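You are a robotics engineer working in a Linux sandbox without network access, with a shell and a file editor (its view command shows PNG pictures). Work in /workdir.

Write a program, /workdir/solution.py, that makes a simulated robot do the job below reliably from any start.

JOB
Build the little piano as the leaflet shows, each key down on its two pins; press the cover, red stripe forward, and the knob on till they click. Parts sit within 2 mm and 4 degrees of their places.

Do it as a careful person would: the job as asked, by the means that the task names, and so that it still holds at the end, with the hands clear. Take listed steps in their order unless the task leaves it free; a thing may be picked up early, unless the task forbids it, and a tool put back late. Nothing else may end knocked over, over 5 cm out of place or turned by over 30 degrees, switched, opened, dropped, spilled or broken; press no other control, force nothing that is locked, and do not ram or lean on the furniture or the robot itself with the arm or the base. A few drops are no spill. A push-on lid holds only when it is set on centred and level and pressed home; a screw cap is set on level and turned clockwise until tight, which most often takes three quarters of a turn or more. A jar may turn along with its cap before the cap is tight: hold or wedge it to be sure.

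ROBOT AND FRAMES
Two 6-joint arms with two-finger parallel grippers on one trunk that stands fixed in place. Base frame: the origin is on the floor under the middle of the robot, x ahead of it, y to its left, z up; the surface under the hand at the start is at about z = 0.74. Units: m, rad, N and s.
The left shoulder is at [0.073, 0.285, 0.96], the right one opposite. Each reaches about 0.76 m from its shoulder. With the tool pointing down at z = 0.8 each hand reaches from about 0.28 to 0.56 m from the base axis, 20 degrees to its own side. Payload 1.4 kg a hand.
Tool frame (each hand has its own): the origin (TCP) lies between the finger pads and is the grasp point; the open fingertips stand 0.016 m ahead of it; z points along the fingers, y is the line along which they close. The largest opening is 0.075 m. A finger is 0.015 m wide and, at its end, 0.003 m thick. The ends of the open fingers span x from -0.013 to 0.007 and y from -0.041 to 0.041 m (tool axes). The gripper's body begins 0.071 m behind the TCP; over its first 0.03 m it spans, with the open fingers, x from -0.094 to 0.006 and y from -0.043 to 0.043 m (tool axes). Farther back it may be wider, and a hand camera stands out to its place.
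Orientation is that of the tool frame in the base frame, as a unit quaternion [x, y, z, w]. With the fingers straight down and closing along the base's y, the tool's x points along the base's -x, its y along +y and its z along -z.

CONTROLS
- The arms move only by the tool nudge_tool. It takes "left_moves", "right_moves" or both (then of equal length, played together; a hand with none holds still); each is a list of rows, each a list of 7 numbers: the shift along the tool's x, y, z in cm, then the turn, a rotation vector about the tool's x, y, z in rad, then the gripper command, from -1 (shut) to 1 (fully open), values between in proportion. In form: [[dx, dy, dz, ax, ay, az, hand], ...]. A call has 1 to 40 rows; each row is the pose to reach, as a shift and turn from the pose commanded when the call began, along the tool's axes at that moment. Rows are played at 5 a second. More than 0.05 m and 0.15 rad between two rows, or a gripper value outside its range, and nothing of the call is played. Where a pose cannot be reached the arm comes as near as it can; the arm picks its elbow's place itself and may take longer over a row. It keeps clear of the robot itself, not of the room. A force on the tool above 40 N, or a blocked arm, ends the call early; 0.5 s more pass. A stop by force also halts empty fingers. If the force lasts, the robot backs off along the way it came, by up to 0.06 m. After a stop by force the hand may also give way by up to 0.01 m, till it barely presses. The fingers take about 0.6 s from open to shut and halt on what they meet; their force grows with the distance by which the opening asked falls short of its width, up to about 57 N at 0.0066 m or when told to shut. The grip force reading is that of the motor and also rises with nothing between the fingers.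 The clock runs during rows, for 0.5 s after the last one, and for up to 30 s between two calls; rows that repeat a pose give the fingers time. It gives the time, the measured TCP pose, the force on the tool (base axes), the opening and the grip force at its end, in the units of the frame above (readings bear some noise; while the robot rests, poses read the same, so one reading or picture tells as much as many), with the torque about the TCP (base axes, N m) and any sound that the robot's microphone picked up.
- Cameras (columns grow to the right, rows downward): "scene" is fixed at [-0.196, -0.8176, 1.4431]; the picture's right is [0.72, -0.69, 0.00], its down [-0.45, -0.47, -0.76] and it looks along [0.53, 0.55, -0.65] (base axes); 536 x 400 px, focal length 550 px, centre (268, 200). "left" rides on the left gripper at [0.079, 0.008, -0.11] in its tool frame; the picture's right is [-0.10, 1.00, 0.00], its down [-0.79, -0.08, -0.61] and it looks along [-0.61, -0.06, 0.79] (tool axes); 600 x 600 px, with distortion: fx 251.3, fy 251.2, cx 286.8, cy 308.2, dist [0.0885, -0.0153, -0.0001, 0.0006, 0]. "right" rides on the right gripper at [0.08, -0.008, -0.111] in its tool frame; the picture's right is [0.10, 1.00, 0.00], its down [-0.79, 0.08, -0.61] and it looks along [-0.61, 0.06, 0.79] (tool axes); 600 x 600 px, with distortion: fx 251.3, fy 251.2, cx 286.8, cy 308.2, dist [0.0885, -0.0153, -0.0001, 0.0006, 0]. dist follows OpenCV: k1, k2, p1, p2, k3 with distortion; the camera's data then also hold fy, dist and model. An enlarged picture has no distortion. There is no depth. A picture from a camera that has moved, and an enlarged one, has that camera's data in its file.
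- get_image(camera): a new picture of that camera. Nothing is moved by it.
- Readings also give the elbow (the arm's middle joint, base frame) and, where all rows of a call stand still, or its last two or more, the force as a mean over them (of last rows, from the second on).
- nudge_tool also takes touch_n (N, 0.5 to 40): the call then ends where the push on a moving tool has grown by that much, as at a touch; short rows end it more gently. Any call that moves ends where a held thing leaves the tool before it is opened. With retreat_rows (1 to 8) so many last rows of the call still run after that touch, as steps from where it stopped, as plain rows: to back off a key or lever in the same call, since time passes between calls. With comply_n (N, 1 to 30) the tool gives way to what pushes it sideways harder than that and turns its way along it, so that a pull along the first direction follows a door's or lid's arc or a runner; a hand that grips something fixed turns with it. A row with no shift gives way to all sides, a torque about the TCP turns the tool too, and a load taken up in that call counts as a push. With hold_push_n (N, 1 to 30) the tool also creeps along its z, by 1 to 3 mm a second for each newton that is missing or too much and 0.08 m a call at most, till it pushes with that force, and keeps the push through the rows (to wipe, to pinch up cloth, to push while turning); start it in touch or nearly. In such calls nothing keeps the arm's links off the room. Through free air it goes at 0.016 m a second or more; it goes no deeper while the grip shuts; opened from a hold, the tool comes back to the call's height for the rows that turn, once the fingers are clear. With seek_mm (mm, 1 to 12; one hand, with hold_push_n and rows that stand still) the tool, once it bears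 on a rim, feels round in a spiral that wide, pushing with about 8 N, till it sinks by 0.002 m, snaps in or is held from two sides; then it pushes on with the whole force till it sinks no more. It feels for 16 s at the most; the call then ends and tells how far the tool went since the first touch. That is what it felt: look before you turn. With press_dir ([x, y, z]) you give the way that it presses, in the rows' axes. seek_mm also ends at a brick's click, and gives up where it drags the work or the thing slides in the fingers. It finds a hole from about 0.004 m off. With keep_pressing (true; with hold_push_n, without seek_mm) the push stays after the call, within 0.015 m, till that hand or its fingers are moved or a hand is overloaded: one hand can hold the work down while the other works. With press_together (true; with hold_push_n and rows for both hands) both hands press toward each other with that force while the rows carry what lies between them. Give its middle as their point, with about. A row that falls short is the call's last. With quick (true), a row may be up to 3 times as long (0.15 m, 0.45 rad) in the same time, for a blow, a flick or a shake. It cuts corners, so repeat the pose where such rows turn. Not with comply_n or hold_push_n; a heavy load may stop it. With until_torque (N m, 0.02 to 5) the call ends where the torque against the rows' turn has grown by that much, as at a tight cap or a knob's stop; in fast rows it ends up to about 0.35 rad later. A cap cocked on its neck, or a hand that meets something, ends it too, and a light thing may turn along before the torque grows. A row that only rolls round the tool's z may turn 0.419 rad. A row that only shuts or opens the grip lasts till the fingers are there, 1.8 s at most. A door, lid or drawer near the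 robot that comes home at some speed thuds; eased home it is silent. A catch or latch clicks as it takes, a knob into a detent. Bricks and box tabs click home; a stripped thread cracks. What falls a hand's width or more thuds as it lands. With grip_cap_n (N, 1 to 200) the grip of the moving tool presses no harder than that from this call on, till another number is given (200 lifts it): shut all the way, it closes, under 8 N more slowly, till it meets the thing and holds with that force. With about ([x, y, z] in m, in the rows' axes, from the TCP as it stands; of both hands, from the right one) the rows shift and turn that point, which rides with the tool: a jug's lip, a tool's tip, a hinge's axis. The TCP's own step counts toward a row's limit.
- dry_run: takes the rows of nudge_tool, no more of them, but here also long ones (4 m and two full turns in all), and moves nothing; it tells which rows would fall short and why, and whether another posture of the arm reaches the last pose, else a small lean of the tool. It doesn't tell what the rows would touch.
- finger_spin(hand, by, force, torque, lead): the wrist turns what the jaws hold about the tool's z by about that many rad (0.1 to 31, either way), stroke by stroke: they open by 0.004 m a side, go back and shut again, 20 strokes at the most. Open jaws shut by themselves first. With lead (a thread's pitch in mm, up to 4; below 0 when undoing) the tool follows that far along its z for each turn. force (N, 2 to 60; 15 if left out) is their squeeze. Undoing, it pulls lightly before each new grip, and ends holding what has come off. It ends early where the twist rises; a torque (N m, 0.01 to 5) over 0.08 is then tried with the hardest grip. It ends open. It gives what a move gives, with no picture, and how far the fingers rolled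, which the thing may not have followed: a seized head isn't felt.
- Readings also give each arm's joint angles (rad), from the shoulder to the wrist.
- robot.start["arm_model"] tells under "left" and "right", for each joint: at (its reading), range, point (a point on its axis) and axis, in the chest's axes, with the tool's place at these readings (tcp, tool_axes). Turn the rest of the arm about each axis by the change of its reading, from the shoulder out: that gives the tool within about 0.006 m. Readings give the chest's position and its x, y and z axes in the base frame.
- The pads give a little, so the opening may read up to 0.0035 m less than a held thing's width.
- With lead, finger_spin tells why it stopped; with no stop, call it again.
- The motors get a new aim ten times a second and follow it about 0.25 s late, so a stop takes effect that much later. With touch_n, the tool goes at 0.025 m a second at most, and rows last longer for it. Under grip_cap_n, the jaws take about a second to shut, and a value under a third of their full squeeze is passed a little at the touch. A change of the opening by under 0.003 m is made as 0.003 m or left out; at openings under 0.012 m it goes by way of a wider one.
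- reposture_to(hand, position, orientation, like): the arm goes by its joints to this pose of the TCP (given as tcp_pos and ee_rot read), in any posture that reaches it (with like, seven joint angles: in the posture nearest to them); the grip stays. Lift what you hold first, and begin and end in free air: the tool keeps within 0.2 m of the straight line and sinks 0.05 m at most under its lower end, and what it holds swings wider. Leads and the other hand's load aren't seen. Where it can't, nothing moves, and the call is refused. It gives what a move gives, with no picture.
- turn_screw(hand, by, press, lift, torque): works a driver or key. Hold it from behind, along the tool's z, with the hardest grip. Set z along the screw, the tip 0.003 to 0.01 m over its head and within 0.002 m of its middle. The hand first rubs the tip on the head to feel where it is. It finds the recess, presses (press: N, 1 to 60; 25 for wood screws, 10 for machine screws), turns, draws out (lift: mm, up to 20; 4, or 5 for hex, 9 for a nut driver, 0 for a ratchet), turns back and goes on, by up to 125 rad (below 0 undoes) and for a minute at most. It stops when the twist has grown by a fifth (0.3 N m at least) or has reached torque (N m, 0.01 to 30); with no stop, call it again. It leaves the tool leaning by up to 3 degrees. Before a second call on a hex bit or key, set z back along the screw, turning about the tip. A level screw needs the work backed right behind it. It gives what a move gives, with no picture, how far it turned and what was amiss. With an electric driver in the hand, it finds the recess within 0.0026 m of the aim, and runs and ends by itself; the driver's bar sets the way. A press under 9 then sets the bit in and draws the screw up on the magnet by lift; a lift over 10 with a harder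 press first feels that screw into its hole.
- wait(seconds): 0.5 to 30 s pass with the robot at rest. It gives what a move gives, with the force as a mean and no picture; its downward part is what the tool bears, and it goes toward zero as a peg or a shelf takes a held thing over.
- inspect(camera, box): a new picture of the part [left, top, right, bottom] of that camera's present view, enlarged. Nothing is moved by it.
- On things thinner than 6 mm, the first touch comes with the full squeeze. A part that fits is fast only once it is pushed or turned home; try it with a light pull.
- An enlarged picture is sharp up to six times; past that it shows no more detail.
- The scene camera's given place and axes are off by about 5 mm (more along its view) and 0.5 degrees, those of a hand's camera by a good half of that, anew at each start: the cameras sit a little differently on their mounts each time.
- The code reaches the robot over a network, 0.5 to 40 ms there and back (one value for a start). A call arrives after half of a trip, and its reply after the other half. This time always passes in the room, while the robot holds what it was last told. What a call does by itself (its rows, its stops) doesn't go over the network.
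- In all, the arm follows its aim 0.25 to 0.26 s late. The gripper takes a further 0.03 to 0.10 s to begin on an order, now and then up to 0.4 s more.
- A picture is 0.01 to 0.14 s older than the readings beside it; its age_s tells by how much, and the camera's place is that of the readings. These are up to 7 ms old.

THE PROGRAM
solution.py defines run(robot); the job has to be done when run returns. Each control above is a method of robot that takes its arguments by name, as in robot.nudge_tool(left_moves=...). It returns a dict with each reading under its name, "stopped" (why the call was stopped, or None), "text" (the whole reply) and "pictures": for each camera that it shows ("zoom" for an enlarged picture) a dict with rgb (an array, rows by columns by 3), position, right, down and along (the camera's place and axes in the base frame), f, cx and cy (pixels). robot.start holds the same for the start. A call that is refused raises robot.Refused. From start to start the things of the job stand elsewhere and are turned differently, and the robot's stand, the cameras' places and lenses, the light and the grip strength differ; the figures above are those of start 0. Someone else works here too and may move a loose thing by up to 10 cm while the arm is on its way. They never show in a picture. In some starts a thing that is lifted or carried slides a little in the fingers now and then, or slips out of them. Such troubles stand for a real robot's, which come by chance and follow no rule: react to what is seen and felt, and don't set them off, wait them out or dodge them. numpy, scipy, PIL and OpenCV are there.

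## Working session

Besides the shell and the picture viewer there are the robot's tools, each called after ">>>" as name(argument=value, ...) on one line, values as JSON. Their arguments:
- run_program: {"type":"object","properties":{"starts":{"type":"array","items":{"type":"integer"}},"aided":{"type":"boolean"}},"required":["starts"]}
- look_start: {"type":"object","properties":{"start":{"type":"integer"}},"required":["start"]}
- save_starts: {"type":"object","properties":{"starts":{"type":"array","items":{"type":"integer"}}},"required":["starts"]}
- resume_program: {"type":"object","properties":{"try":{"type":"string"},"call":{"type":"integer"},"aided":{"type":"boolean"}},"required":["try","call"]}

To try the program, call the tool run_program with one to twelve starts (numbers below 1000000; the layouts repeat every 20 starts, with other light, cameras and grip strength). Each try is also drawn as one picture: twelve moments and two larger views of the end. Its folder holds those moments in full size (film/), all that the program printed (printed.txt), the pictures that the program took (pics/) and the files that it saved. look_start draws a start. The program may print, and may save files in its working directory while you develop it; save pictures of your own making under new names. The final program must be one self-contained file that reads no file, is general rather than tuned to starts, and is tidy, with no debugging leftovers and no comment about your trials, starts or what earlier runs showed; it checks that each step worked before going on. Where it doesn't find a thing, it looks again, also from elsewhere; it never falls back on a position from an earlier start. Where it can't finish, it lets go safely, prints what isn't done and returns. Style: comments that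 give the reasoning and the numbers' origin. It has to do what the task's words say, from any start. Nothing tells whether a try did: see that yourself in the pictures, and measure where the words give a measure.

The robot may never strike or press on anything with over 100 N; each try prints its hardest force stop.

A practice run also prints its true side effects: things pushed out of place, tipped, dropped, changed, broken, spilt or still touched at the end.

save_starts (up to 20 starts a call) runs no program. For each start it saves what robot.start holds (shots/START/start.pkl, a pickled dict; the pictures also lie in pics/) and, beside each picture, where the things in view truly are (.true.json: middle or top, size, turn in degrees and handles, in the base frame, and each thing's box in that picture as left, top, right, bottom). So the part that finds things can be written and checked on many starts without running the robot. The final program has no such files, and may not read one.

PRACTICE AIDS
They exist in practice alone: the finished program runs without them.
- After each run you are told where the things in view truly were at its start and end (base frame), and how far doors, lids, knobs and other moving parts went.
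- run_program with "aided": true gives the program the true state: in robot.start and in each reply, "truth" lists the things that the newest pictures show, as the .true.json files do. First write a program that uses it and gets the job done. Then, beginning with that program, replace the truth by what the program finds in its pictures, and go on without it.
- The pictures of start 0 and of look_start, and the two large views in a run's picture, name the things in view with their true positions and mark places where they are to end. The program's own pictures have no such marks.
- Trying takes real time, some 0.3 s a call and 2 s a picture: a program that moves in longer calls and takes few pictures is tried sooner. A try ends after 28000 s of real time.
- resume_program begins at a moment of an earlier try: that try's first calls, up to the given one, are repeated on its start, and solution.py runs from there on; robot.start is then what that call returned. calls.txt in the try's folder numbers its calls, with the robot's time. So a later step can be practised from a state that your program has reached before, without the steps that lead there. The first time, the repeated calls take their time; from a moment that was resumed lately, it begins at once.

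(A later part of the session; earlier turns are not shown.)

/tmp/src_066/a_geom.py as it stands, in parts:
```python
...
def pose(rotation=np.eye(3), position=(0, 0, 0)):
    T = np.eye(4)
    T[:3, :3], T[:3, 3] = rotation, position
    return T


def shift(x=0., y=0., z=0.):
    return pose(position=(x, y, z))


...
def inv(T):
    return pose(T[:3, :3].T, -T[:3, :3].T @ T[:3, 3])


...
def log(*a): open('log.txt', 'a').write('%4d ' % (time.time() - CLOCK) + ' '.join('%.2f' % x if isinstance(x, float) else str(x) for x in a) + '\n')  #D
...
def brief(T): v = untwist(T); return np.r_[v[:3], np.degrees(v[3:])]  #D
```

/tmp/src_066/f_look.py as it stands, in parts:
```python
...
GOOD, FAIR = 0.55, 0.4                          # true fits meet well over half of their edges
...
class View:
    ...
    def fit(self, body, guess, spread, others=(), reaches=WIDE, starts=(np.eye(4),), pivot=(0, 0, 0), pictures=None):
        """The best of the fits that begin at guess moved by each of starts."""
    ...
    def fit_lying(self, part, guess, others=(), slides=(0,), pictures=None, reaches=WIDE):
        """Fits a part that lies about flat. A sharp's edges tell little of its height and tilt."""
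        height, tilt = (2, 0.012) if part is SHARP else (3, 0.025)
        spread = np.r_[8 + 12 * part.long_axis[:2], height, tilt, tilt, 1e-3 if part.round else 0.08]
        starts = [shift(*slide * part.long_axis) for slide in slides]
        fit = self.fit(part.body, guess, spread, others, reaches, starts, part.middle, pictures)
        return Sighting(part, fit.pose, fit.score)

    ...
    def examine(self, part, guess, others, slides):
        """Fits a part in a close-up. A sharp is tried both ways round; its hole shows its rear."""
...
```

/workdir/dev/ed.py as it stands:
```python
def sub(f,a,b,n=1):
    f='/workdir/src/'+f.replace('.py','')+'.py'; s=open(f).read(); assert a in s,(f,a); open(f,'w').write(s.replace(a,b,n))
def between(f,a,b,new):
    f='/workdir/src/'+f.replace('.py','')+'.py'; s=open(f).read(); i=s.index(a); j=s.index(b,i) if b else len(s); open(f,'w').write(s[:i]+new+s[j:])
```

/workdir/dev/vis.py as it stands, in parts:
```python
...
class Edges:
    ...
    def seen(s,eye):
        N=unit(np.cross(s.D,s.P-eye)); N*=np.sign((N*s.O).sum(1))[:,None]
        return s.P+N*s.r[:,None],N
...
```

```bash
cd /workdir; ls; grep -n "def see_again" -A45 src/i_work.py; grep -n "def see_closer" -A60 src/i_work.py; grep -n "^GOOD\|^FAIR" src/*.py
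```

```text
__pycache__
build.sh
dev
exp.sh
final.sh
pics
runs
shots
solution.py
src
start0
view
128:    def see_again(self, way):
129-        """Looks at the part that the hand hovers over. False if it no longer lies as it did."""
130-        seen, view = way.seen, View(way.arm)
131-        again = view.examine(seen.part, seen.pose, self.obstacles, (0, -6, 6))
132-        if again.score < GOOD:      # from another posture it may have seemed to lie a centimetre off
133-            guesses = [seen.pose @ shift(*side * seen.part.short_axis) for side in (-12, 0, 12)]
134-            rough = max((view.fit_lying(seen.part, T, self.obstacles, (0, -10, 10)) for T in guesses),
135-                        key=lambda tried: tried.score)
136-            again = view.examine(seen.part, rough.pose, self.obstacles, (0, -6, 6))
137-        log('   again', again.score, again.lead, brief(inv(seen.pose) @ again.pose), again.pose[2, 3])  #D
138-        if again.score < GOOD:
139-            seen.views = 0
140-            return False
141-        same_way = seen.part.round or again.pose[:3, 1] @ seen.pose[:3, 1] > 0
142-        if not same_way and again.lead < seen.lead / 2:
143-            again.pose, same_way = reversed_pose(seen.part, again.pose), True
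144-        seen.pose, seen.lead = again.pose, max(seen.lead, again.lead)
145-        if seen.part not in PUSH_FITS:
146-            seen.rim = view.rim_contrast(seen.part, seen.pose)
147-            log('   rim', seen.rim)  #D
148-        return same_way
149-
150-    def see_closer(self, way):
151-        """A last look from just above the part, which takes out what the arm erred on its way down."""
152-        seen, part, view = way.seen, way.seen.part, View(way.arm)
153-        pictures = [view.close_up(apply(seen.pose, part.shape.corners))]
154-        starts = view.likely_slips(pictures[0], seen.pose, part.middle, 0.01)[:1] if part is SHARP else [np.eye(4)]
155-        spread = np.r_[1.5 + 2.5 * part.long_axis[:2], 1.5, .005, .005, 1e-3 if part.round else .01]
156-        reaches = WIDE[1:] if part in WHITES else NARROW
157-        fit = view.fit(part.body, seen.pose, spread, self.obstacles, reaches, starts, part.middle, pictures)
158-        log('   closer', fit.score, brief(inv(seen.pose) @ fit.pose))  #D
159-        keep('closer', view, pictures, seen.part.name, seen.pose, fit.pose, fit.score)  #D
160-        if fit.score > FAIR:
161-            seen.pose = fit.pose
162-        return fit.shares.max() > GOOD      # its sides are still where they were
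163-
164-    def let_go(self, arm, room):
165-        """Opens the fingers by room and lifts them off the part."""
166-        arm.part = None
167-        arm.jaws(arm.gripped + 2 + room)        # the pads have given by about 2 mm
168-        arm.glide(shift(z=30) @ arm.tool, 4.)
169-
170-    def pick(self, way):
171-        """Picks a part up; False if that failed."""
172-        arm, seen, part = way.arm, way.seen, way.seen.part
173-        room = np.clip(self.finger_room(seen) - 6, 7, 20)       # a finger is up to 6 mm thick there
150:    def see_closer(self, way):
151-        """A last look from just above the part, which takes out what the arm erred on its way down."""
152-        seen, part, view = way.seen, way.seen.part, View(way.arm)
153-        pictures = [view.close_up(apply(seen.pose, part.shape.corners))]
154-        starts = view.likely_slips(pictures[0], seen.pose, part.middle, 0.01)[:1] if part is SHARP else [np.eye(4)]
155-        spread = np.r_[1.5 + 2.5 * part.long_axis[:2], 1.5, .005, .005, 1e-3 if part.round else .01]
156-        reaches = WIDE[1:] if part in WHITES else NARROW
157-        fit = view.fit(part.body, seen.pose, spread, self.obstacles, reaches, starts, part.middle, pictures)
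158-        log('   closer', fit.score, brief(inv(seen.pose) @ fit.pose))  #D
159-        keep('closer', view, pictures, seen.part.name, seen.pose, fit.pose, fit.score)  #D
160-        if fit.score > FAIR:
161-            seen.pose = fit.pose
162-        return fit.shares.max() > GOOD      # its sides are still where they were
163-
164-    def let_go(self, arm, room):
165-        """Opens the fingers by room and lifts them off the part."""
166-        arm.part = None
167-        arm.jaws(arm.gripped + 2 + room)        # the pads have given by about 2 mm
168-        arm.glide(shift(z=30) @ arm.tool, 4.)
169-
170-    def pick(self, way):
171-        """Picks a part up; False if that failed."""
172-        arm, seen, part = way.arm, way.seen, way.seen.part
173-        room = np.clip(self.finger_room(seen) - 6, 7, 20)       # a finger is up to 6 mm thick there
174-        log('pick', part.name, way.note, 'room', room)  #D
175-        self.go(arm, shift(z=HOVER) @ way.pick)
176-        arm.jaws(part.width + room)
177-        if not self.see_again(way):
178-            return False
179-        above = shift(z=part.high[2] - part.hold[2] + 5)
180-        arm.settle(above @ way.pick, TIP, (room / 6, 4), 4)
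181-        if not self.see_closer(way):
182-            return False
183-        if seen.rim > RIM_SEEN and seen.prised < RIM / 3:
184-            self.prise(way, seen.pose)
185-            return False
186-        for tolerance in (1.8, 2.3, math.inf):
187-            arm.glide(way.pick, 3.)
188-            log('   at pick', (apply(arm.tool, TIP) - apply(way.pick, TIP))[0])  #D
189-            if arm.halted:
190-                seen.refused = arm.clearance(way.pick)
191-                arm.glide(shift(z=30) @ arm.tool, 4.)
192-                return False
193-            if abs((apply(arm.tool, TIP) - apply(way.pick, TIP))[0, 2]) < tolerance:
194-                break
195-            arm.glide(above @ way.pick, 4.)
196-            arm.settle(above @ way.pick, TIP, (room / 6, 2), 3)
197-        grasp = squared(inv(way.pick @ inv(way.approach)) @ arm.tool, part)
198-        if way.slant:
199-            arm.jaws(part.width + 0.5)      # tips the part square to the pads before they press hard
200-        arm.take(part, grasp)
201-        log('   width', arm.width, brief(grasp))  #D
202-        if not -5 < arm.width - part.width < 2.5:
203-            self.let_go(arm, room)
204-            self.lose(seen)
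205-            return False
206-        gripped = arm.tool
207-        arm.glide(shift(z=25) @ gripped, 4.)
208-        if self.tray_hangs(way):
209-            arm.glide(gripped, 4.)
210-            self.let_go(arm, room)
src/f_look.py:6:GOOD, FAIR = 0.55, 0.4                          # true fits meet well over half of their edges
```

```bash
cd /workdir; grep -n "class Sighting" -A40 src/*.py | cut -c1-170; cat dev/ed.py; cat build.sh final.sh
```

```text
src/f_look.py:28:class Sighting:
src/f_look.py-29-    """A loose part that was seen. lead tells by how much it fitted better than the other way round."""
src/f_look.py-30-
src/f_look.py-31-    def __init__(self, part, T, score):
src/f_look.py-32-        self.part, self.pose, self.score, self.lead, self.views = part, T, score, 1., 1
src/f_look.py-33-        self.refused = -math.inf            # the hand's clearance from the robot's body in a pick that fell short
src/f_look.py-34-        self.rim, self.prised = 0., 0       # the contrast of a tray's rim under it; how often it was prised off that
src/f_look.py-35-
src/f_look.py-36-    @property
src/f_look.py-37-    def middle(self):
src/f_look.py-38-        return apply(self.pose, self.part.middle)
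src/f_look.py-39-
src/f_look.py-40-    @property
src/f_look.py-41-    def outline(self):
src/f_look.py-42-        """Points all over the floor that it covers."""
src/f_look.py-43-        return apply(self.pose, self.part.outline)[:, :2]
src/f_look.py-44-
src/f_look.py-45-    @property
src/f_look.py-46-    def ends(self):
src/f_look.py-47-        return apply(self.pose, self.part.middle + np.outer([-0.45, 0.45], self.part.long_axis * self.part.size))
src/f_look.py-48-
src/f_look.py-49-
src/f_look.py-50-class View:
src/f_look.py-51-    """What a hand camera shows from where it stands. Poses are in the base frame."""
src/f_look.py-52-
src/f_look.py-53-    def __init__(self, arm):
src/f_look.py-54-        self.arm, self.camera, self.picture = arm, arm.camera, arm.picture()
src/f_look.py-55-        self.hand = [(shape, inv(arm.mount) @ P) for shape, P in gripper(arm.width)]
src/f_look.py-56-
src/f_look.py-57-    def blockers(self, others):
src/f_look.py-58-        return self.hand + [(shape, inv(self.camera) @ P) for shape, P in others]
src/f_look.py-59-
src/f_look.py-60-    def pixels(self, points):
src/f_look.py-61-        return self.picture.pixels(apply(inv(self.camera), points))
src/f_look.py-62-
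src/f_look.py-63-    def shows(self, points):
src/f_look.py-64-        local = apply(inv(self.camera), points)
src/f_look.py-65-        return (self.picture.inside(self.pixels(points), 6) & (local[:, 2] > 25)
src/f_look.py-66-                & (cast(self.hand, local)[0] > local[:, 2]))
src/f_look.py-67-
src/f_look.py-68-    def close_up(self, points, margin=14):
def sub(f,a,b,n=1):
    f='/workdir/src/'+f.replace('.py','')+'.py'; s=open(f).read(); assert a in s,(f,a); open(f,'w').write(s.replace(a,b,n))
def between(f,a,b,new):
    f='/workdir/src/'+f.replace('.py','')+'.py'; s=open(f).read(); i=s.index(a); j=s.index(b,i) if b else len(s); open(f,'w').write(s[:i]+new+s[j:])
#!/bin/bash
# build.sh [LAST [RUN CALL]]
cd /workdir; cat src/*.py > dev/piano.py; cp dev/piano.py solution.py
[ -n "$1" ] && echo "LAST = $1" >> solution.py
[ -n "$2" ] && python3 -c "import glob;print('STATE =',open(glob.glob('runs/$2*/state_$3.pkl')[0],'rb').read())" >> solution.py
python3 -m py_compile solution.py
#!/bin/bash
# the final build: no dev files, no dev lines
cd /workdir; cat src/[a-l]_*.py | grep -v '#D$' > solution.py; python3 -m py_compile solution.py
```

```bash
cd /workdir; cp -r src /tmp/src_068; cd dev; cat > /tmp/e.py <<'E'
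from ed import *
between('i_work', "        if again.score < GOOD:      # from another posture", "        same_way = seen.part.round",
'''        stayed = again.score > FAIR and norm(again.middle - seen.middle) < 5    # a glossy sharp fits only fairly
        if again.score < GOOD and not stayed:       # from another posture it may have seemed to lie a centimetre off
            guesses = [seen.pose @ shift(*side * seen.part.short_axis) for side in (-12, 0, 12)]
            rough = max((view.fit_lying(seen.part, T, self.obstacles, (0, -10, 10)) for T in guesses),
                        key=lambda tried: tried.score)
            again = view.examine(seen.part, rough.pose, self.obstacles, (0, -6, 6))
        log('   again', again.score, again.lead, brief(inv(seen.pose) @ again.pose), again.pose[2, 3])  #D
        if again.score < GOOD and not stayed:
            seen.views = 0
            return False
''')
sub('i_work', "return fit.shares.max() > GOOD      # its", "return fit.shares.max() > FAIR      # its")
E
PYTHONPATH=. python3 /tmp/e.py; cd ..; grep -n "def examine" -A25 src/f_look.py; grep -n "norm" src/a_geom.py | head -5; ./build.sh; sed -n 128,150p src/i_work.py
```

```text
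183:    def examine(self, part, guess, others, slides):
184-        """Fits a part in a close-up. A sharp is tried both ways round; its hole shows its rear."""
185-        pictures = [self.close_up(apply(guess, part.shape.corners))]
186-        ways = [guess, reversed_pose(part, guess)] if part is SHARP else [guess]
187-        tried = [self.fit_lying(part, T, others, slides, pictures, (8, 6, 4, 3, 2)) for T in ways]
188-        seen = tried[0]
189-        if part is SHARP:
190-            merits = [self.hole_darkness(pictures[0], way.pose @ shift(0, REAR_PIN, KEY_HEIGHT)) + 0.3 * way.score
191-                      for way in tried]
192-            seen = tried[np.argmax(merits)]
193-            seen.lead = np.ptp(merits)
194-        keep('examine', self, pictures, part.name, guess, seen.pose, [seen.score, seen.lead])  #D
195-        return seen
196-
197-    def loose_parts(self, point, radius, wanted, others):
198-        """Sightings of the wanted parts that lie wholly in view within radius of point."""
199-        found, failed = [], []
200-        for pattern, parts in PATTERNS:
201-            if not any(part in wanted for part in parts):
202-                continue
203-            for T in self.search(pattern, point, radius, 9 if parts[0] in (SHARP, WHITES[0]) else 3, 0.45, others):
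204-                middle = apply(T, pattern.middle)
205-                if (any(covers(seen.part.shape, seen.pose, middle, 2) for seen in found)
206-                        or any(np.linalg.norm(middle - place) < 8 for place in failed)):
207-                    continue
208-                if parts is WHITES:
64:    return v / np.maximum(np.linalg.norm(v, axis=-1, keepdims=True), 1e-12)
    def see_again(self, way):
        """Looks at the part that the hand hovers over. False if it no longer lies as it did."""
        seen, view = way.seen, View(way.arm)
        again = view.examine(seen.part, seen.pose, self.obstacles, (0, -6, 6))
        stayed = again.score > FAIR and norm(again.middle - seen.middle) < 5    # a glossy sharp fits only fairly
        if again.score < GOOD and not stayed:       # from another posture it may have seemed to lie a centimetre off
            guesses = [seen.pose @ shift(*side * seen.part.short_axis) for side in (-12, 0, 12)]
            rough = max((view.fit_lying(seen.part, T, self.obstacles, (0, -10, 10)) for T in guesses),
                        key=lambda tried: tried.score)
            again = view.examine(seen.part, rough.pose, self.obstacles, (0, -6, 6))
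        log('   again', again.score, again.lead, brief(inv(seen.pose) @ again.pose), again.pose[2, 3])  #D
        if again.score < GOOD and not stayed:
            seen.views = 0
            return False
        same_way = seen.part.round or again.pose[:3, 1] @ seen.pose[:3, 1] > 0
        if not same_way and again.lead < seen.lead / 2:
            again.pose, same_way = reversed_pose(seen.part, again.pose), True
        seen.pose, seen.lead = again.pose, max(seen.lead, again.lead)
        if seen.part not in PUSH_FITS:
            seen.rim = view.rim_contrast(seen.part, seen.pose)
            log('   rim', seen.rim)  #D
        return same_way
```

```bash
cd /workdir/dev; cat > /tmp/e.py <<'E'
from ed import *
sub('i_work', "        stayed = again.score > FAIR and norm(again.middle - seen.middle) < 5    # a glossy sharp fits only fairly\n",
"        # A glossy sharp may fit only fairly well; that will do where it is found in the expected place.\n        stayed = again.score > FAIR and np.linalg.norm(again.middle - seen.middle) < 5\n")
E
PYTHONPATH=. python3 /tmp/e.py; cd ..; ./final.sh; python3 dev/unused.py; awk 'length>120' solution.py; grep -n "#D\|log(\|keep(\|open(" solution.py; wc solution.py; ./build.sh
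```

```text
top unused run
undefined set()
140:    return np.log(rgb + 12) @ OPPONENT
908:        look = cv2.GaussianBlur(np.log(picture.colours(picture.pixels(points)).mean(2) + 12), (0, 0), 1.5)
948:        look = cv2.GaussianBlur(np.log(picture.rgb.mean(2) + 12), (0, 0), 2 * picture.scale, sigmaY=0.5 * picture.scale)
  2361  15624 122167 solution.py
```

>>> run_program(starts=[400,401,402,403,404,405,406,407,408,409,410,411])

```text
start 400: the program ran to its end; ended at 1229 s after 763 calls; force stops 0; side effects: none; picture: runs/069_start400/film.png
truly, at the start (base frame, m): key bed middle [0.332, -0.132, 0.765], turned 173.0 degrees; c note key middle [0.272, 0.136, 0.752], turned 0.0 degrees; sharp key middle [0.367, -0.357, 0.758], turned -88.0 degrees; d note key middle [0.479, 0.14, 0.752], turned 2.0 degrees; sharp key middle [0.367, -0.403, 0.758], turned -91.0 degrees; e note key middle [0.22, 0.134, 0.752], turned 2.0 degrees; f note key middle [0.376, 0.138, 0.752], turned 3.0 degrees; sharp key middle [0.366, -0.449, 0.758], turned -90.0 degrees; g note key middle [0.324, 0.137, 0.752], turned 1.0 degrees; sharp key middle [0.366, -0.495, 0.758], turned -92.0 degrees; a note key middle [0.427, 0.139, 0.752], turned 0.0 degrees; sharp key middle [0.366, -0.541, 0.758], turned -89.0 degrees; b note key middle [0.219, -0.428, 0.752], turned 179.0 degrees; top c note key middle [0.271, -0.428, 0.752], turned -179.0 degrees; key cover middle [0.479, -0.449, 0.754], turned -90.0 degrees; volume knob middle [0.347, 0.262, 0.753], turned -89.0 degrees
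truly, at the end (base frame, m): key bed middle [0.286, -0.1, 0.765], turned -88.0 degrees; c note key middle [0.278, -0.034, 0.767], turned -88.0 degrees; sharp key middle [0.306, -0.166, 0.773], turned -88.0 degrees; d note key middle [0.278, -0.058, 0.767], turned -88.0 degrees; sharp key middle [0.306, -0.139, 0.773], turned -88.0 degrees; e note key middle [0.279, -0.081, 0.767], turned -89.0 degrees; f note key middle [0.28, -0.104, 0.767], turned -88.0 degrees; sharp key middle [0.305, -0.113, 0.773], turned -88.0 degrees; g note key middle [0.28, -0.129, 0.767], turned -88.0 degrees; sharp key middle [0.304, -0.071, 0.773], turned -88.0 degrees; a note key middle [0.281, -0.151, 0.767], turned -88.0 degrees; sharp key middle [0.303, -0.043, 0.773], turned -88.0 degrees; b note key middle [0.282, -0.176, 0.767], turned -88.0 degrees; top c note key middle [0.283, -0.199, 0.767], turned -88.0 degrees; key cover middle [0.358, -0.114, 0.788], turned -88.0 degrees; volume knob middle [0.264, 0.001, 0.788], turned -82.0 degrees
built

start 401: the program ran to its end; ended at 1017 s after 619 calls; force stops 0; side effects: none; picture: runs/069_start401/film.png
truly, at the start (base frame, m): key bed middle [0.304, -0.035, 0.765], turned 81.0 degrees; c note key middle [0.27, 0.238, 0.752], turned -1.0 degrees; sharp key middle [0.362, -0.248, 0.758], turned -88.0 degrees; d note key middle [0.478, 0.238, 0.752], turned 1.0 degrees; sharp key middle [0.362, -0.294, 0.758], turned -91.0 degrees; e note key middle [0.218, 0.238, 0.752], turned 1.0 degrees; f note key middle [0.374, 0.238, 0.752], turned 2.0 degrees; sharp key middle [0.363, -0.34, 0.758], turned -90.0 degrees; g note key middle [0.323, 0.248, 0.752], turned -3.0 degrees; sharp key middle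 [0.362, -0.386, 0.758], turned -92.0 degrees; a note key middle [0.426, 0.238, 0.752], turned -1.0 degrees; sharp key middle [0.294, -0.426, 0.758], turned 91.0 degrees; b note key middle [0.215, -0.32, 0.752], turned 179.0 degrees; top c note key middle [0.267, -0.32, 0.752], turned -179.0 degrees; key cover middle [0.475, -0.34, 0.754], turned -90.0 degrees; volume knob middle [0.348, 0.363, 0.753], turned -90.0 degrees
truly, at the end (base frame, m): key bed middle [0.293, -0.028, 0.765], turned -93.0 degrees; c note key middle [0.29, 0.038, 0.767], turned -92.0 degrees; sharp key middle [0.311, -0.042, 0.773], turned -93.0 degrees; d note key middle [0.289, 0.015, 0.767], turned -93.0 degrees; sharp key middle [0.309, -0.069, 0.773], turned -93.0 degrees; e note key middle [0.288, -0.009, 0.767], turned -93.0 degrees; f note key middle [0.287, -0.033, 0.767], turned -93.0 degrees; sharp key middle [0.313, 0.0, 0.773], turned -93.0 degrees; g note key middle [0.286, -0.056, 0.767], turned -93.0 degrees; sharp key middle [0.314, 0.028, 0.773], turned -93.0 degrees; a note key middle [0.284, -0.079, 0.767], turned -92.0 degrees; sharp key middle [0.309, -0.096, 0.773], turned -93.0 degrees; b note key middle [0.283, -0.103, 0.767], turned -93.0 degrees; top c note key middle [0.283, -0.126, 0.767], turned -93.0 degrees; key cover middle [0.364, -0.047, 0.788], turned -93.0 degrees; volume knob middle [0.279, 0.074, 0.788], turned -107.0 degrees
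built

start 402: the program ran to its end; ended at 1006 s after 612 calls; force stops 0; side effects: none; picture: runs/069_start402/film.png
truly, at the start (base frame, m): key bed middle [0.421, -0.089, 0.765], turned -149.0 degrees; c note key middle [0.374, 0.207, 0.752], turned -3.0 degrees; sharp key middle [0.463, -0.298, 0.758], turned -88.0 degrees; d note key middle [0.582, 0.201, 0.752], turned -1.0 degrees; sharp key middle [0.463, -0.344, 0.758], turned -91.0 degrees; e note key middle [0.322, 0.208, 0.752], turned -1.0 degrees; f note key middle [0.478, 0.204, 0.752], turned 0.0 degrees; sharp key middle [0.463, -0.39, 0.758], turned -90.0 degrees; g note key middle [0.426, 0.205, 0.752], turned -2.0 degrees; sharp key middle [0.463, -0.436, 0.758], turned -92.0 degrees; a note key middle [0.53, 0.203, 0.752], turned -3.0 degrees; sharp key middle [0.463, -0.482, 0.758], turned -89.0 degrees; b note key middle [0.315, -0.37, 0.752], turned 179.0 degrees; top c note key middle [0.367, -0.37, 0.752], turned -179.0 degrees; key cover middle [0.575, -0.39, 0.754], turned -90.0 degrees; volume knob middle [0.514, 0.32, 0.753], turned -7.0 degrees
truly, at the end (base frame, m): key bed middle [0.39, -0.044, 0.765], turned -93.0 degrees; c note key middle [0.388, 0.022, 0.767], turned -93.0 degrees; sharp key middle [0.405, -0.111, 0.773], turned -93.0 degrees; d note key middle [0.386, -0.001, 0.767], turned -94.0 degrees; sharp key middle [0.407, -0.058, 0.773], turned -93.0 degrees; e note key middle [0.385, -0.024, 0.767], turned -93.0 degrees; f note key middle [0.383, -0.048, 0.767], turned -93.0 degrees; sharp key middle [0.406, -0.085, 0.773], turned -93.0 degrees; g note key middle [0.382, -0.071, 0.767], turned -93.0 degrees; sharp key middle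 [0.412, 0.012, 0.773], turned -93.0 degrees; a note key middle [0.381, -0.094, 0.767], turned -93.0 degrees; sharp key middle [0.41, -0.017, 0.773], turned -93.0 degrees; b note key middle [0.38, -0.118, 0.767], turned -93.0 degrees; top c note key middle [0.378, -0.142, 0.767], turned -93.0 degrees; key cover middle [0.46, -0.064, 0.788], turned -93.0 degrees; volume knob middle [0.377, 0.059, 0.788], turned -15.0 degrees
built

start 403: the program ran to its end; ended at 1129 s after 670 calls; force stops 0; side effects: none; picture: runs/069_start403/film.png
truly, at the start (base frame, m): key bed middle [0.472, 0.038, 0.765], turned -14.0 degrees; c note key middle [0.367, 0.34, 0.752], turned -4.0 degrees; sharp key middle [0.46, -0.149, 0.758], turned -85.0 degrees; d note key middle [0.574, 0.328, 0.752], turned -2.0 degrees; sharp key middle [0.462, -0.195, 0.758], turned -88.0 degrees; e note key middle [0.315, 0.343, 0.752], turned -2.0 degrees; f note key middle [0.47, 0.334, 0.752], turned -1.0 degrees; sharp key middle [0.465, -0.224, 0.758], turned 95.0 degrees; g note key middle [0.418, 0.337, 0.752], turned -3.0 degrees; sharp key middle [0.467, -0.287, 0.758], turned -89.0 degrees; a note key middle [0.454, 0.467, 0.752], turned 87.0 degrees; sharp key middle [0.469, -0.333, 0.758], turned -86.0 degrees; b note key middle [0.316, -0.229, 0.752], turned -178.0 degrees; top c note key middle [0.364, -0.272, 0.752], turned 180.0 degrees; key cover middle [0.577, -0.235, 0.754], turned -87.0 degrees; volume knob middle [0.582, 0.441, 0.753], turned -39.0 degrees
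truly, at the end (base frame, m): key bed middle [0.379, 0.019, 0.765], turned -88.0 degrees; c note key middle [0.371, 0.085, 0.767], turned -88.0 degrees; sharp key middle [0.397, 0.048, 0.773], turned -88.0 degrees; d note key middle [0.372, 0.062, 0.767], turned -88.0 degrees; sharp key middle [0.398, 0.007, 0.773], turned -88.0 degrees; e note key middle [0.372, 0.038, 0.767], turned -88.0 degrees; f note key middle [0.373, 0.015, 0.767], turned -88.0 degrees; sharp key middle [0.4, -0.047, 0.773], turned -88.0 degrees; g note key middle [0.374, -0.009, 0.767], turned -88.0 degrees; sharp key middle [0.399, -0.02, 0.773], turned -88.0 degrees; a note key middle [0.374, -0.032, 0.767], turned -88.0 degrees; sharp key middle [0.396, 0.077, 0.773], turned -88.0 degrees; b note key middle [0.375, -0.056, 0.767], turned -88.0 degrees; top c note key middle [0.376, -0.08, 0.767], turned -88.0 degrees; key cover middle [0.451, 0.005, 0.788], turned -88.0 degrees; volume knob middle [0.358, 0.12, 0.788], turned -55.0 degrees
built

start 404: the program ran to its end; ended at 1222 s after 735 calls; force stops 0; side effects: none; picture: runs/069_start404/film.png
truly, at the start (base frame, m): key bed middle [0.439, -0.056, 0.765], turned -3.0 degrees; c note key middle [0.419, 0.246, 0.752], turned -2.0 degrees; sharp key middle [0.514, -0.258, 0.758], turned -89.0 degrees; d note key middle [0.627, 0.243, 0.752], turned 0.0 degrees; sharp key middle [0.514, -0.304, 0.758], turned -92.0 degrees; e note key middle [0.367, 0.247, 0.752], turned 0.0 degrees; f note key middle [0.523, 0.245, 0.752], turned 1.0 degrees; sharp key middle [0.513, -0.35, 0.758], turned -91.0 degrees; g note key middle [0.471, 0.245, 0.752], turned -1.0 degrees; sharp key middle [0.512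, -0.396, 0.758], turned -93.0 degrees; a note key middle [0.575, 0.244, 0.752], turned -2.0 degrees; sharp key middle [0.512, -0.442, 0.758], turned -90.0 degrees; b note key middle [0.366, -0.328, 0.752], turned 178.0 degrees; top c note key middle [0.418, -0.328, 0.752], turned -180.0 degrees; key cover middle [0.625, -0.351, 0.754], turned -91.0 degrees; volume knob middle [0.499, 0.37, 0.753], turned -91.0 degrees
truly, at the end (base frame, m): key bed middle [0.426, -0.023, 0.765], turned -89.0 degrees; c note key middle [0.419, 0.043, 0.767], turned -89.0 degrees; sharp key middle [0.445, -0.062, 0.773], turned -88.0 degrees; d note key middle [0.419, 0.019, 0.767], turned -89.0 degrees; sharp key middle [0.445, -0.035, 0.773], turned -89.0 degrees; e note key middle [0.419, -0.004, 0.767], turned -89.0 degrees; f note key middle [0.42, -0.027, 0.767], turned -89.0 degrees; sharp key middle [0.446, -0.089, 0.773], turned -89.0 degrees; g note key middle [0.421, -0.051, 0.767], turned -88.0 degrees; sharp key middle [0.444, 0.006, 0.773], turned -89.0 degrees; a note key middle [0.421, -0.075, 0.767], turned -89.0 degrees; sharp key middle [0.443, 0.034, 0.773], turned -88.0 degrees; b note key middle [0.422, -0.098, 0.767], turned -88.0 degrees; top c note key middle [0.423, -0.122, 0.767], turned -89.0 degrees; key cover middle [0.498, -0.037, 0.788], turned -89.0 degrees; volume knob middle [0.405, 0.078, 0.788], turned -102.0 degrees
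built

start 405: the program ran to its end; ended at 957 s after 597 calls; force stops 0; side effects: none; picture: runs/069_start405/film.png
truly, at the start (base frame, m): key bed middle [0.398, 0.016, 0.765], turned -95.0 degrees; c note key middle [0.314, 0.307, 0.752], turned -2.0 degrees; sharp key middle [0.412, -0.198, 0.758], turned -88.0 degrees; d note key middle [0.522, 0.303, 0.752], turned 0.0 degrees; sharp key middle [0.412, -0.244, 0.758], turned -91.0 degrees; e note key middle [0.262, 0.308, 0.752], turned 0.0 degrees; f note key middle [0.418, 0.305, 0.752], turned 1.0 degrees; sharp key middle [0.413, -0.29, 0.758], turned -90.0 degrees; g note key middle [0.37, 0.342, 0.752], turned 2.0 degrees; sharp key middle [0.412, -0.336, 0.758], turned -92.0 degrees; a note key middle [0.47, 0.304, 0.752], turned -2.0 degrees; sharp key middle [0.412, -0.382, 0.758], turned -89.0 degrees; b note key middle [0.265, -0.27, 0.752], turned 179.0 degrees; top c note key middle [0.317, -0.27, 0.752], turned -179.0 degrees; key cover middle [0.525, -0.29, 0.754], turned -90.0 degrees; volume knob middle [0.47, 0.42, 0.753], turned 56.0 degrees
truly, at the end (base frame, m): key bed middle [0.331, -0.018, 0.765], turned -89.0 degrees; c note key middle [0.324, 0.048, 0.767], turned -89.0 degrees; sharp key middle [0.349, 0.011, 0.773], turned -89.0 degrees; d note key middle [0.324, 0.024, 0.767], turned -89.0 degrees; sharp key middle [0.35, -0.084, 0.773], turned -89.0 degrees; e note key middle [0.324, 0.001, 0.767], turned -89.0 degrees; f note key middle [0.325, -0.023, 0.767], turned -89.0 degrees; sharp key middle [0.35, -0.031, 0.773], turned -89.0 degrees; g note key middle [0.325, -0.046, 0.767], turned -89.0 degrees; sharp key middle [0.349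, -0.058, 0.773], turned -89.0 degrees; a note key middle [0.325, -0.07, 0.767], turned -89.0 degrees; sharp key middle [0.348, 0.039, 0.773], turned -89.0 degrees; b note key middle [0.326, -0.093, 0.767], turned -89.0 degrees; top c note key middle [0.326, -0.117, 0.767], turned -89.0 degrees; key cover middle [0.402, -0.033, 0.788], turned -89.0 degrees; volume knob middle [0.311, 0.083, 0.788], turned 39.0 degrees
built

start 406: the program ran to its end; ended at 6535 s after 2621 calls; force stops 0; side effects: none; picture: runs/069_start406/film.png
truly, at the start (base frame, m): key bed middle [0.335, 0.064, 0.765], turned -84.0 degrees; c note key middle [0.274, 0.35, 0.752], turned -4.0 degrees; sharp key middle [0.385, -0.138, 0.758], turned 73.0 degrees; d note key middle [0.482, 0.34, 0.752], turned -2.0 degrees; sharp key middle [0.362, -0.194, 0.758], turned -91.0 degrees; e note key middle [0.222, 0.352, 0.752], turned -2.0 degrees; f note key middle [0.394, 0.427, 0.753], turned -3.0 degrees; sharp key middle [0.381, -0.245, 0.758], turned -92.0 degrees; g note key middle [0.326, 0.347, 0.752], turned -3.0 degrees; sharp key middle [0.362, -0.286, 0.758], turned -92.0 degrees; a note key middle [0.43, 0.342, 0.752], turned -4.0 degrees; sharp key middle [0.362, -0.332, 0.758], turned -89.0 degrees; b note key middle [0.215, -0.22, 0.752], turned 179.0 degrees; top c note key middle [0.271, -0.272, 0.752], turned 180.0 degrees; key cover middle [0.475, -0.24, 0.754], turned -90.0 degrees; volume knob middle [0.474, 0.45, 0.753], turned 73.0 degrees
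truly, at the end (base frame, m): key bed middle [0.275, 0.045, 0.765], turned -88.0 degrees; c note key middle [0.267, 0.111, 0.767], turned -88.0 degrees; sharp key middle [0.297, -0.021, 0.773], turned -88.0 degrees; d note key middle [0.268, 0.088, 0.767], turned -88.0 degrees; sharp key middle [0.294, 0.033, 0.773], turned -88.0 degrees; e note key middle [0.268, 0.064, 0.767], turned -88.0 degrees; f note key middle [0.269, 0.04, 0.767], turned -88.0 degrees; sharp key middle [0.295, 0.006, 0.773], turned -87.0 degrees; g note key middle [0.27, 0.017, 0.767], turned -88.0 degrees; sharp key middle [0.292, 0.103, 0.773], turned -88.0 degrees; a note key middle [0.271, -0.007, 0.767], turned -88.0 degrees; sharp key middle [0.293, 0.074, 0.773], turned -88.0 degrees; b note key middle [0.272, -0.03, 0.767], turned -88.0 degrees; top c note key middle [0.273, -0.054, 0.767], turned -88.0 degrees; key cover middle [0.347, 0.032, 0.788], turned -88.0 degrees; volume knob middle [0.253, 0.146, 0.788], turned 163.0 degrees
built

start 407: the program ran to its end; ended at 1033 s after 634 calls; force stops 0; side effects: none; picture: runs/069_start407/film.png
truly, at the start (base frame, m): key bed middle [0.475, 0.01, 0.765], turned -97.0 degrees; c note key middle [0.367, 0.283, 0.752], turned -1.0 degrees; sharp key middle [0.461, -0.211, 0.758], turned -87.0 degrees; d note key middle [0.58, 0.353, 0.752], turned -173.0 degrees; sharp key middle [0.461, -0.257, 0.758], turned -90.0 degrees; e note key middle [0.315, 0.283, 0.752], turned 1.0 degrees; f note key middle [0.471, 0.283, 0.752], turned 2.0 degrees; sharp key middle [0.462, -0.303, 0.758], turned -89.0 degrees; g note key middle [0.419, 0.283, 0.752], turned 0.0 degrees; sharp key middle [0.463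, -0.349, 0.758], turned -91.0 degrees; a note key middle [0.523, 0.283, 0.752], turned -1.0 degrees; sharp key middle [0.464, -0.395, 0.758], turned -88.0 degrees; b note key middle [0.311, -0.261, 0.752], turned 8.0 degrees; top c note key middle [0.367, -0.285, 0.752], turned -178.0 degrees; key cover middle [0.575, -0.3, 0.754], turned -89.0 degrees; volume knob middle [0.445, 0.408, 0.753], turned -90.0 degrees
truly, at the end (base frame, m): key bed middle [0.378, -0.018, 0.765], turned -90.0 degrees; c note key middle [0.372, 0.048, 0.767], turned -90.0 degrees; sharp key middle [0.396, -0.085, 0.773], turned -90.0 degrees; d note key middle [0.373, 0.024, 0.767], turned -90.0 degrees; sharp key middle [0.396, -0.058, 0.773], turned -90.0 degrees; e note key middle [0.372, 0.001, 0.767], turned -90.0 degrees; f note key middle [0.372, -0.022, 0.767], turned -90.0 degrees; sharp key middle [0.397, 0.01, 0.773], turned -90.0 degrees; g note key middle [0.372, -0.046, 0.767], turned -90.0 degrees; sharp key middle [0.397, -0.031, 0.773], turned -90.0 degrees; a note key middle [0.372, -0.069, 0.767], turned -90.0 degrees; sharp key middle [0.397, 0.038, 0.773], turned -90.0 degrees; b note key middle [0.372, -0.093, 0.767], turned -90.0 degrees; top c note key middle [0.372, -0.117, 0.767], turned -90.0 degrees; key cover middle [0.45, -0.034, 0.788], turned -90.0 degrees; volume knob middle [0.36, 0.083, 0.788], turned -107.0 degrees
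built

start 408: the program ran to its end; ended at 904 s after 569 calls; force stops 0; side effects: none; picture: runs/069_start408/film.png
truly, at the start (base frame, m): key bed middle [0.405, 0.003, 0.765], turned -17.0 degrees; c note key middle [0.32, 0.288, 0.752], turned -1.0 degrees; sharp key middle [0.417, -0.207, 0.758], turned -87.0 degrees; d note key middle [0.528, 0.288, 0.752], turned 1.0 degrees; sharp key middle [0.418, -0.253, 0.758], turned -90.0 degrees; e note key middle [0.268, 0.288, 0.752], turned 1.0 degrees; f note key middle [0.424, 0.288, 0.752], turned 2.0 degrees; sharp key middle [0.418, -0.299, 0.758], turned -89.0 degrees; g note key middle [0.372, 0.288, 0.752], turned 0.0 degrees; sharp key middle [0.419, -0.345, 0.758], turned -91.0 degrees; a note key middle [0.476, 0.288, 0.752], turned -1.0 degrees; sharp key middle [0.419, -0.391, 0.758], turned -88.0 degrees; b note key middle [0.27, -0.281, 0.752], turned 180.0 degrees; top c note key middle [0.322, -0.28, 0.752], turned -178.0 degrees; key cover middle [0.531, -0.298, 0.754], turned -89.0 degrees; volume knob middle [0.398, 0.413, 0.753], turned -90.0 degrees
truly, at the end (base frame, m): key bed middle [0.334, -0.011, 0.765], turned -92.0 degrees; c note key middle [0.33, 0.055, 0.767], turned -91.0 degrees; sharp key middle [0.351, -0.078, 0.773], turned -92.0 degrees; d note key middle [0.329, 0.032, 0.767], turned -92.0 degrees; sharp key middle [0.353, -0.025, 0.773], turned -92.0 degrees; e note key middle [0.329, 0.008, 0.767], turned -92.0 degrees; f note key middle [0.328, -0.016, 0.767], turned -92.0 degrees; sharp key middle [0.352, -0.052, 0.773], turned -92.0 degrees; g note key middle [0.327, -0.039, 0.767], turned -92.0 degrees; sharp key middle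 [0.355, 0.045, 0.773], turned -92.0 degrees; a note key middle [0.327, -0.062, 0.767], turned -92.0 degrees; sharp key middle [0.354, 0.017, 0.773], turned -91.0 degrees; b note key middle [0.327, -0.086, 0.767], turned -92.0 degrees; top c note key middle [0.326, -0.11, 0.767], turned -92.0 degrees; key cover middle [0.405, -0.029, 0.788], turned -91.0 degrees; volume knob middle [0.319, 0.091, 0.788], turned -111.0 degrees
built

start 409: the program ran to its end; ended at 1094 s after 649 calls; force stops 0; side effects: none; picture: runs/069_start409/film.png
truly, at the start (base frame, m): key bed middle [0.341, -0.075, 0.765], turned -91.0 degrees; c note key middle [0.32, 0.188, 0.752], turned -1.0 degrees; sharp key middle [0.414, -0.294, 0.758], turned -86.0 degrees; d note key middle [0.528, 0.188, 0.752], turned 1.0 degrees; sharp key middle [0.416, -0.34, 0.758], turned -89.0 degrees; e note key middle [0.268, 0.188, 0.752], turned 1.0 degrees; f note key middle [0.424, 0.188, 0.752], turned 2.0 degrees; sharp key middle [0.417, -0.386, 0.758], turned -88.0 degrees; g note key middle [0.372, 0.188, 0.752], turned 0.0 degrees; sharp key middle [0.419, -0.432, 0.758], turned -90.0 degrees; a note key middle [0.476, 0.188, 0.752], turned -1.0 degrees; sharp key middle [0.42, -0.478, 0.758], turned -87.0 degrees; b note key middle [0.269, -0.371, 0.752], turned -179.0 degrees; top c note key middle [0.321, -0.369, 0.752], turned -177.0 degrees; key cover middle [0.53, -0.382, 0.754], turned -88.0 degrees; volume knob middle [0.398, 0.313, 0.753], turned -90.0 degrees
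truly, at the end (base frame, m): key bed middle [0.331, -0.061, 0.765], turned -91.0 degrees; c note key middle [0.325, 0.005, 0.767], turned -91.0 degrees; sharp key middle [0.349, -0.128, 0.773], turned -91.0 degrees; d note key middle [0.325, -0.019, 0.767], turned -91.0 degrees; sharp key middle [0.349, -0.101, 0.773], turned -91.0 degrees; e note key middle [0.325, -0.042, 0.767], turned -91.0 degrees; f note key middle [0.325, -0.065, 0.767], turned -90.0 degrees; sharp key middle [0.35, -0.033, 0.773], turned -90.0 degrees; g note key middle [0.324, -0.089, 0.767], turned -90.0 degrees; sharp key middle [0.349, -0.074, 0.773], turned -90.0 degrees; a note key middle [0.324, -0.113, 0.767], turned -91.0 degrees; sharp key middle [0.35, -0.005, 0.773], turned -91.0 degrees; b note key middle [0.324, -0.136, 0.767], turned -90.0 degrees; top c note key middle [0.324, -0.16, 0.767], turned -91.0 degrees; key cover middle [0.402, -0.078, 0.788], turned -90.0 degrees; volume knob middle [0.313, 0.04, 0.788], turned -94.0 degrees
built

start 410: the program ran to its end; ended at 1081 s after 643 calls; force stops 0; side effects: none; picture: runs/069_start410/film.png
truly, at the start (base frame, m): key bed middle [0.467, -0.033, 0.765], turned 1.0 degrees; c note key middle [0.37, 0.238, 0.752], turned -1.0 degrees; sharp key middle [0.474, -0.256, 0.758], turned -89.0 degrees; d note key middle [0.578, 0.238, 0.752], turned 1.0 degrees; sharp key middle [0.472, -0.302, 0.758], turned -92.0 degrees; e note key middle [0.318, 0.238, 0.752], turned 1.0 degrees; f note key middle [0.474, 0.238, 0.752], turned 2.0 degrees; sharp key middle [0.471, -0.348, 0.758], turned -91.0 degrees; g note key middle [0.422, 0.238, 0.752], turned 0.0 degrees; sharp key middle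 [0.468, -0.409, 0.758], turned 88.0 degrees; a note key middle [0.526, 0.238, 0.752], turned -1.0 degrees; sharp key middle [0.469, -0.44, 0.758], turned -90.0 degrees; b note key middle [0.324, -0.324, 0.752], turned 178.0 degrees; top c note key middle [0.376, -0.325, 0.752], turned 180.0 degrees; key cover middle [0.584, -0.35, 0.754], turned -91.0 degrees; volume knob middle [0.527, 0.367, 0.753], turned 24.0 degrees
truly, at the end (base frame, m): key bed middle [0.378, -0.009, 0.765], turned -91.0 degrees; c note key middle [0.373, 0.057, 0.767], turned -91.0 degrees; sharp key middle [0.395, -0.049, 0.773], turned -91.0 degrees; d note key middle [0.373, 0.034, 0.767], turned -91.0 degrees; sharp key middle [0.397, 0.047, 0.773], turned -91.0 degrees; e note key middle [0.372, 0.01, 0.767], turned -91.0 degrees; f note key middle [0.372, -0.013, 0.767], turned -91.0 degrees; sharp key middle [0.396, -0.022, 0.773], turned -91.0 degrees; g note key middle [0.371, -0.037, 0.767], turned -91.0 degrees; sharp key middle [0.396, -0.076, 0.773], turned -91.0 degrees; a note key middle [0.371, -0.06, 0.767], turned -91.0 degrees; sharp key middle [0.397, 0.019, 0.773], turned -91.0 degrees; b note key middle [0.371, -0.084, 0.767], turned -91.0 degrees; top c note key middle [0.371, -0.107, 0.767], turned -91.0 degrees; key cover middle [0.449, -0.026, 0.788], turned -91.0 degrees; volume knob middle [0.361, 0.093, 0.788], turned 17.0 degrees
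built

start 411: the program ran to its end; ended at 1134 s after 669 calls; force stops 0; side effects: none; picture: runs/069_start411/film.png
truly, at the start (base frame, m): key bed middle [0.509, -0.026, 0.765], turned 164.0 degrees; c note key middle [0.425, 0.235, 0.752], turned 1.0 degrees; sharp key middle [0.512, -0.248, 0.758], turned -88.0 degrees; d note key middle [0.633, 0.241, 0.752], turned 3.0 degrees; sharp key middle [0.512, -0.294, 0.758], turned -91.0 degrees; e note key middle [0.373, 0.233, 0.752], turned 3.0 degrees; f note key middle [0.529, 0.238, 0.752], turned 4.0 degrees; sharp key middle [0.513, -0.34, 0.758], turned -90.0 degrees; g note key middle [0.477, 0.236, 0.752], turned 2.0 degrees; sharp key middle [0.512, -0.386, 0.758], turned -92.0 degrees; a note key middle [0.581, 0.239, 0.752], turned 1.0 degrees; sharp key middle [0.512, -0.432, 0.758], turned -89.0 degrees; b note key middle [0.365, -0.32, 0.752], turned 179.0 degrees; top c note key middle [0.417, -0.32, 0.752], turned -179.0 degrees; key cover middle [0.625, -0.34, 0.754], turned -90.0 degrees; volume knob middle [0.633, 0.363, 0.753], turned 146.0 degrees
truly, at the end (base frame, m): key bed middle [0.432, -0.039, 0.765], turned -89.0 degrees; c note key middle [0.425, 0.027, 0.767], turned -90.0 degrees; sharp key middle [0.451, -0.078, 0.773], turned -89.0 degrees; d note key middle [0.426, 0.003, 0.767], turned -89.0 degrees; sharp key middle [0.451, -0.052, 0.773], turned -89.0 degrees; e note key middle [0.426, -0.02, 0.767], turned -89.0 degrees; f note key middle [0.426, -0.043, 0.767], turned -89.0 degrees; sharp key middle [0.451, 0.018, 0.773], turned -89.0 degrees; g note key middle [0.427, -0.067, 0.767], turned -89.0 degrees; sharp key middle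 [0.451, -0.01, 0.773], turned -89.0 degrees; a note key middle [0.427, -0.091, 0.767], turned -89.0 degrees; sharp key middle [0.452, -0.106, 0.773], turned -89.0 degrees; b note key middle [0.427, -0.114, 0.767], turned -89.0 degrees; top c note key middle [0.428, -0.138, 0.767], turned -89.0 degrees; key cover middle [0.504, -0.054, 0.788], turned -89.0 degrees; volume knob middle [0.413, 0.062, 0.788], turned 140.0 degrees
built
```

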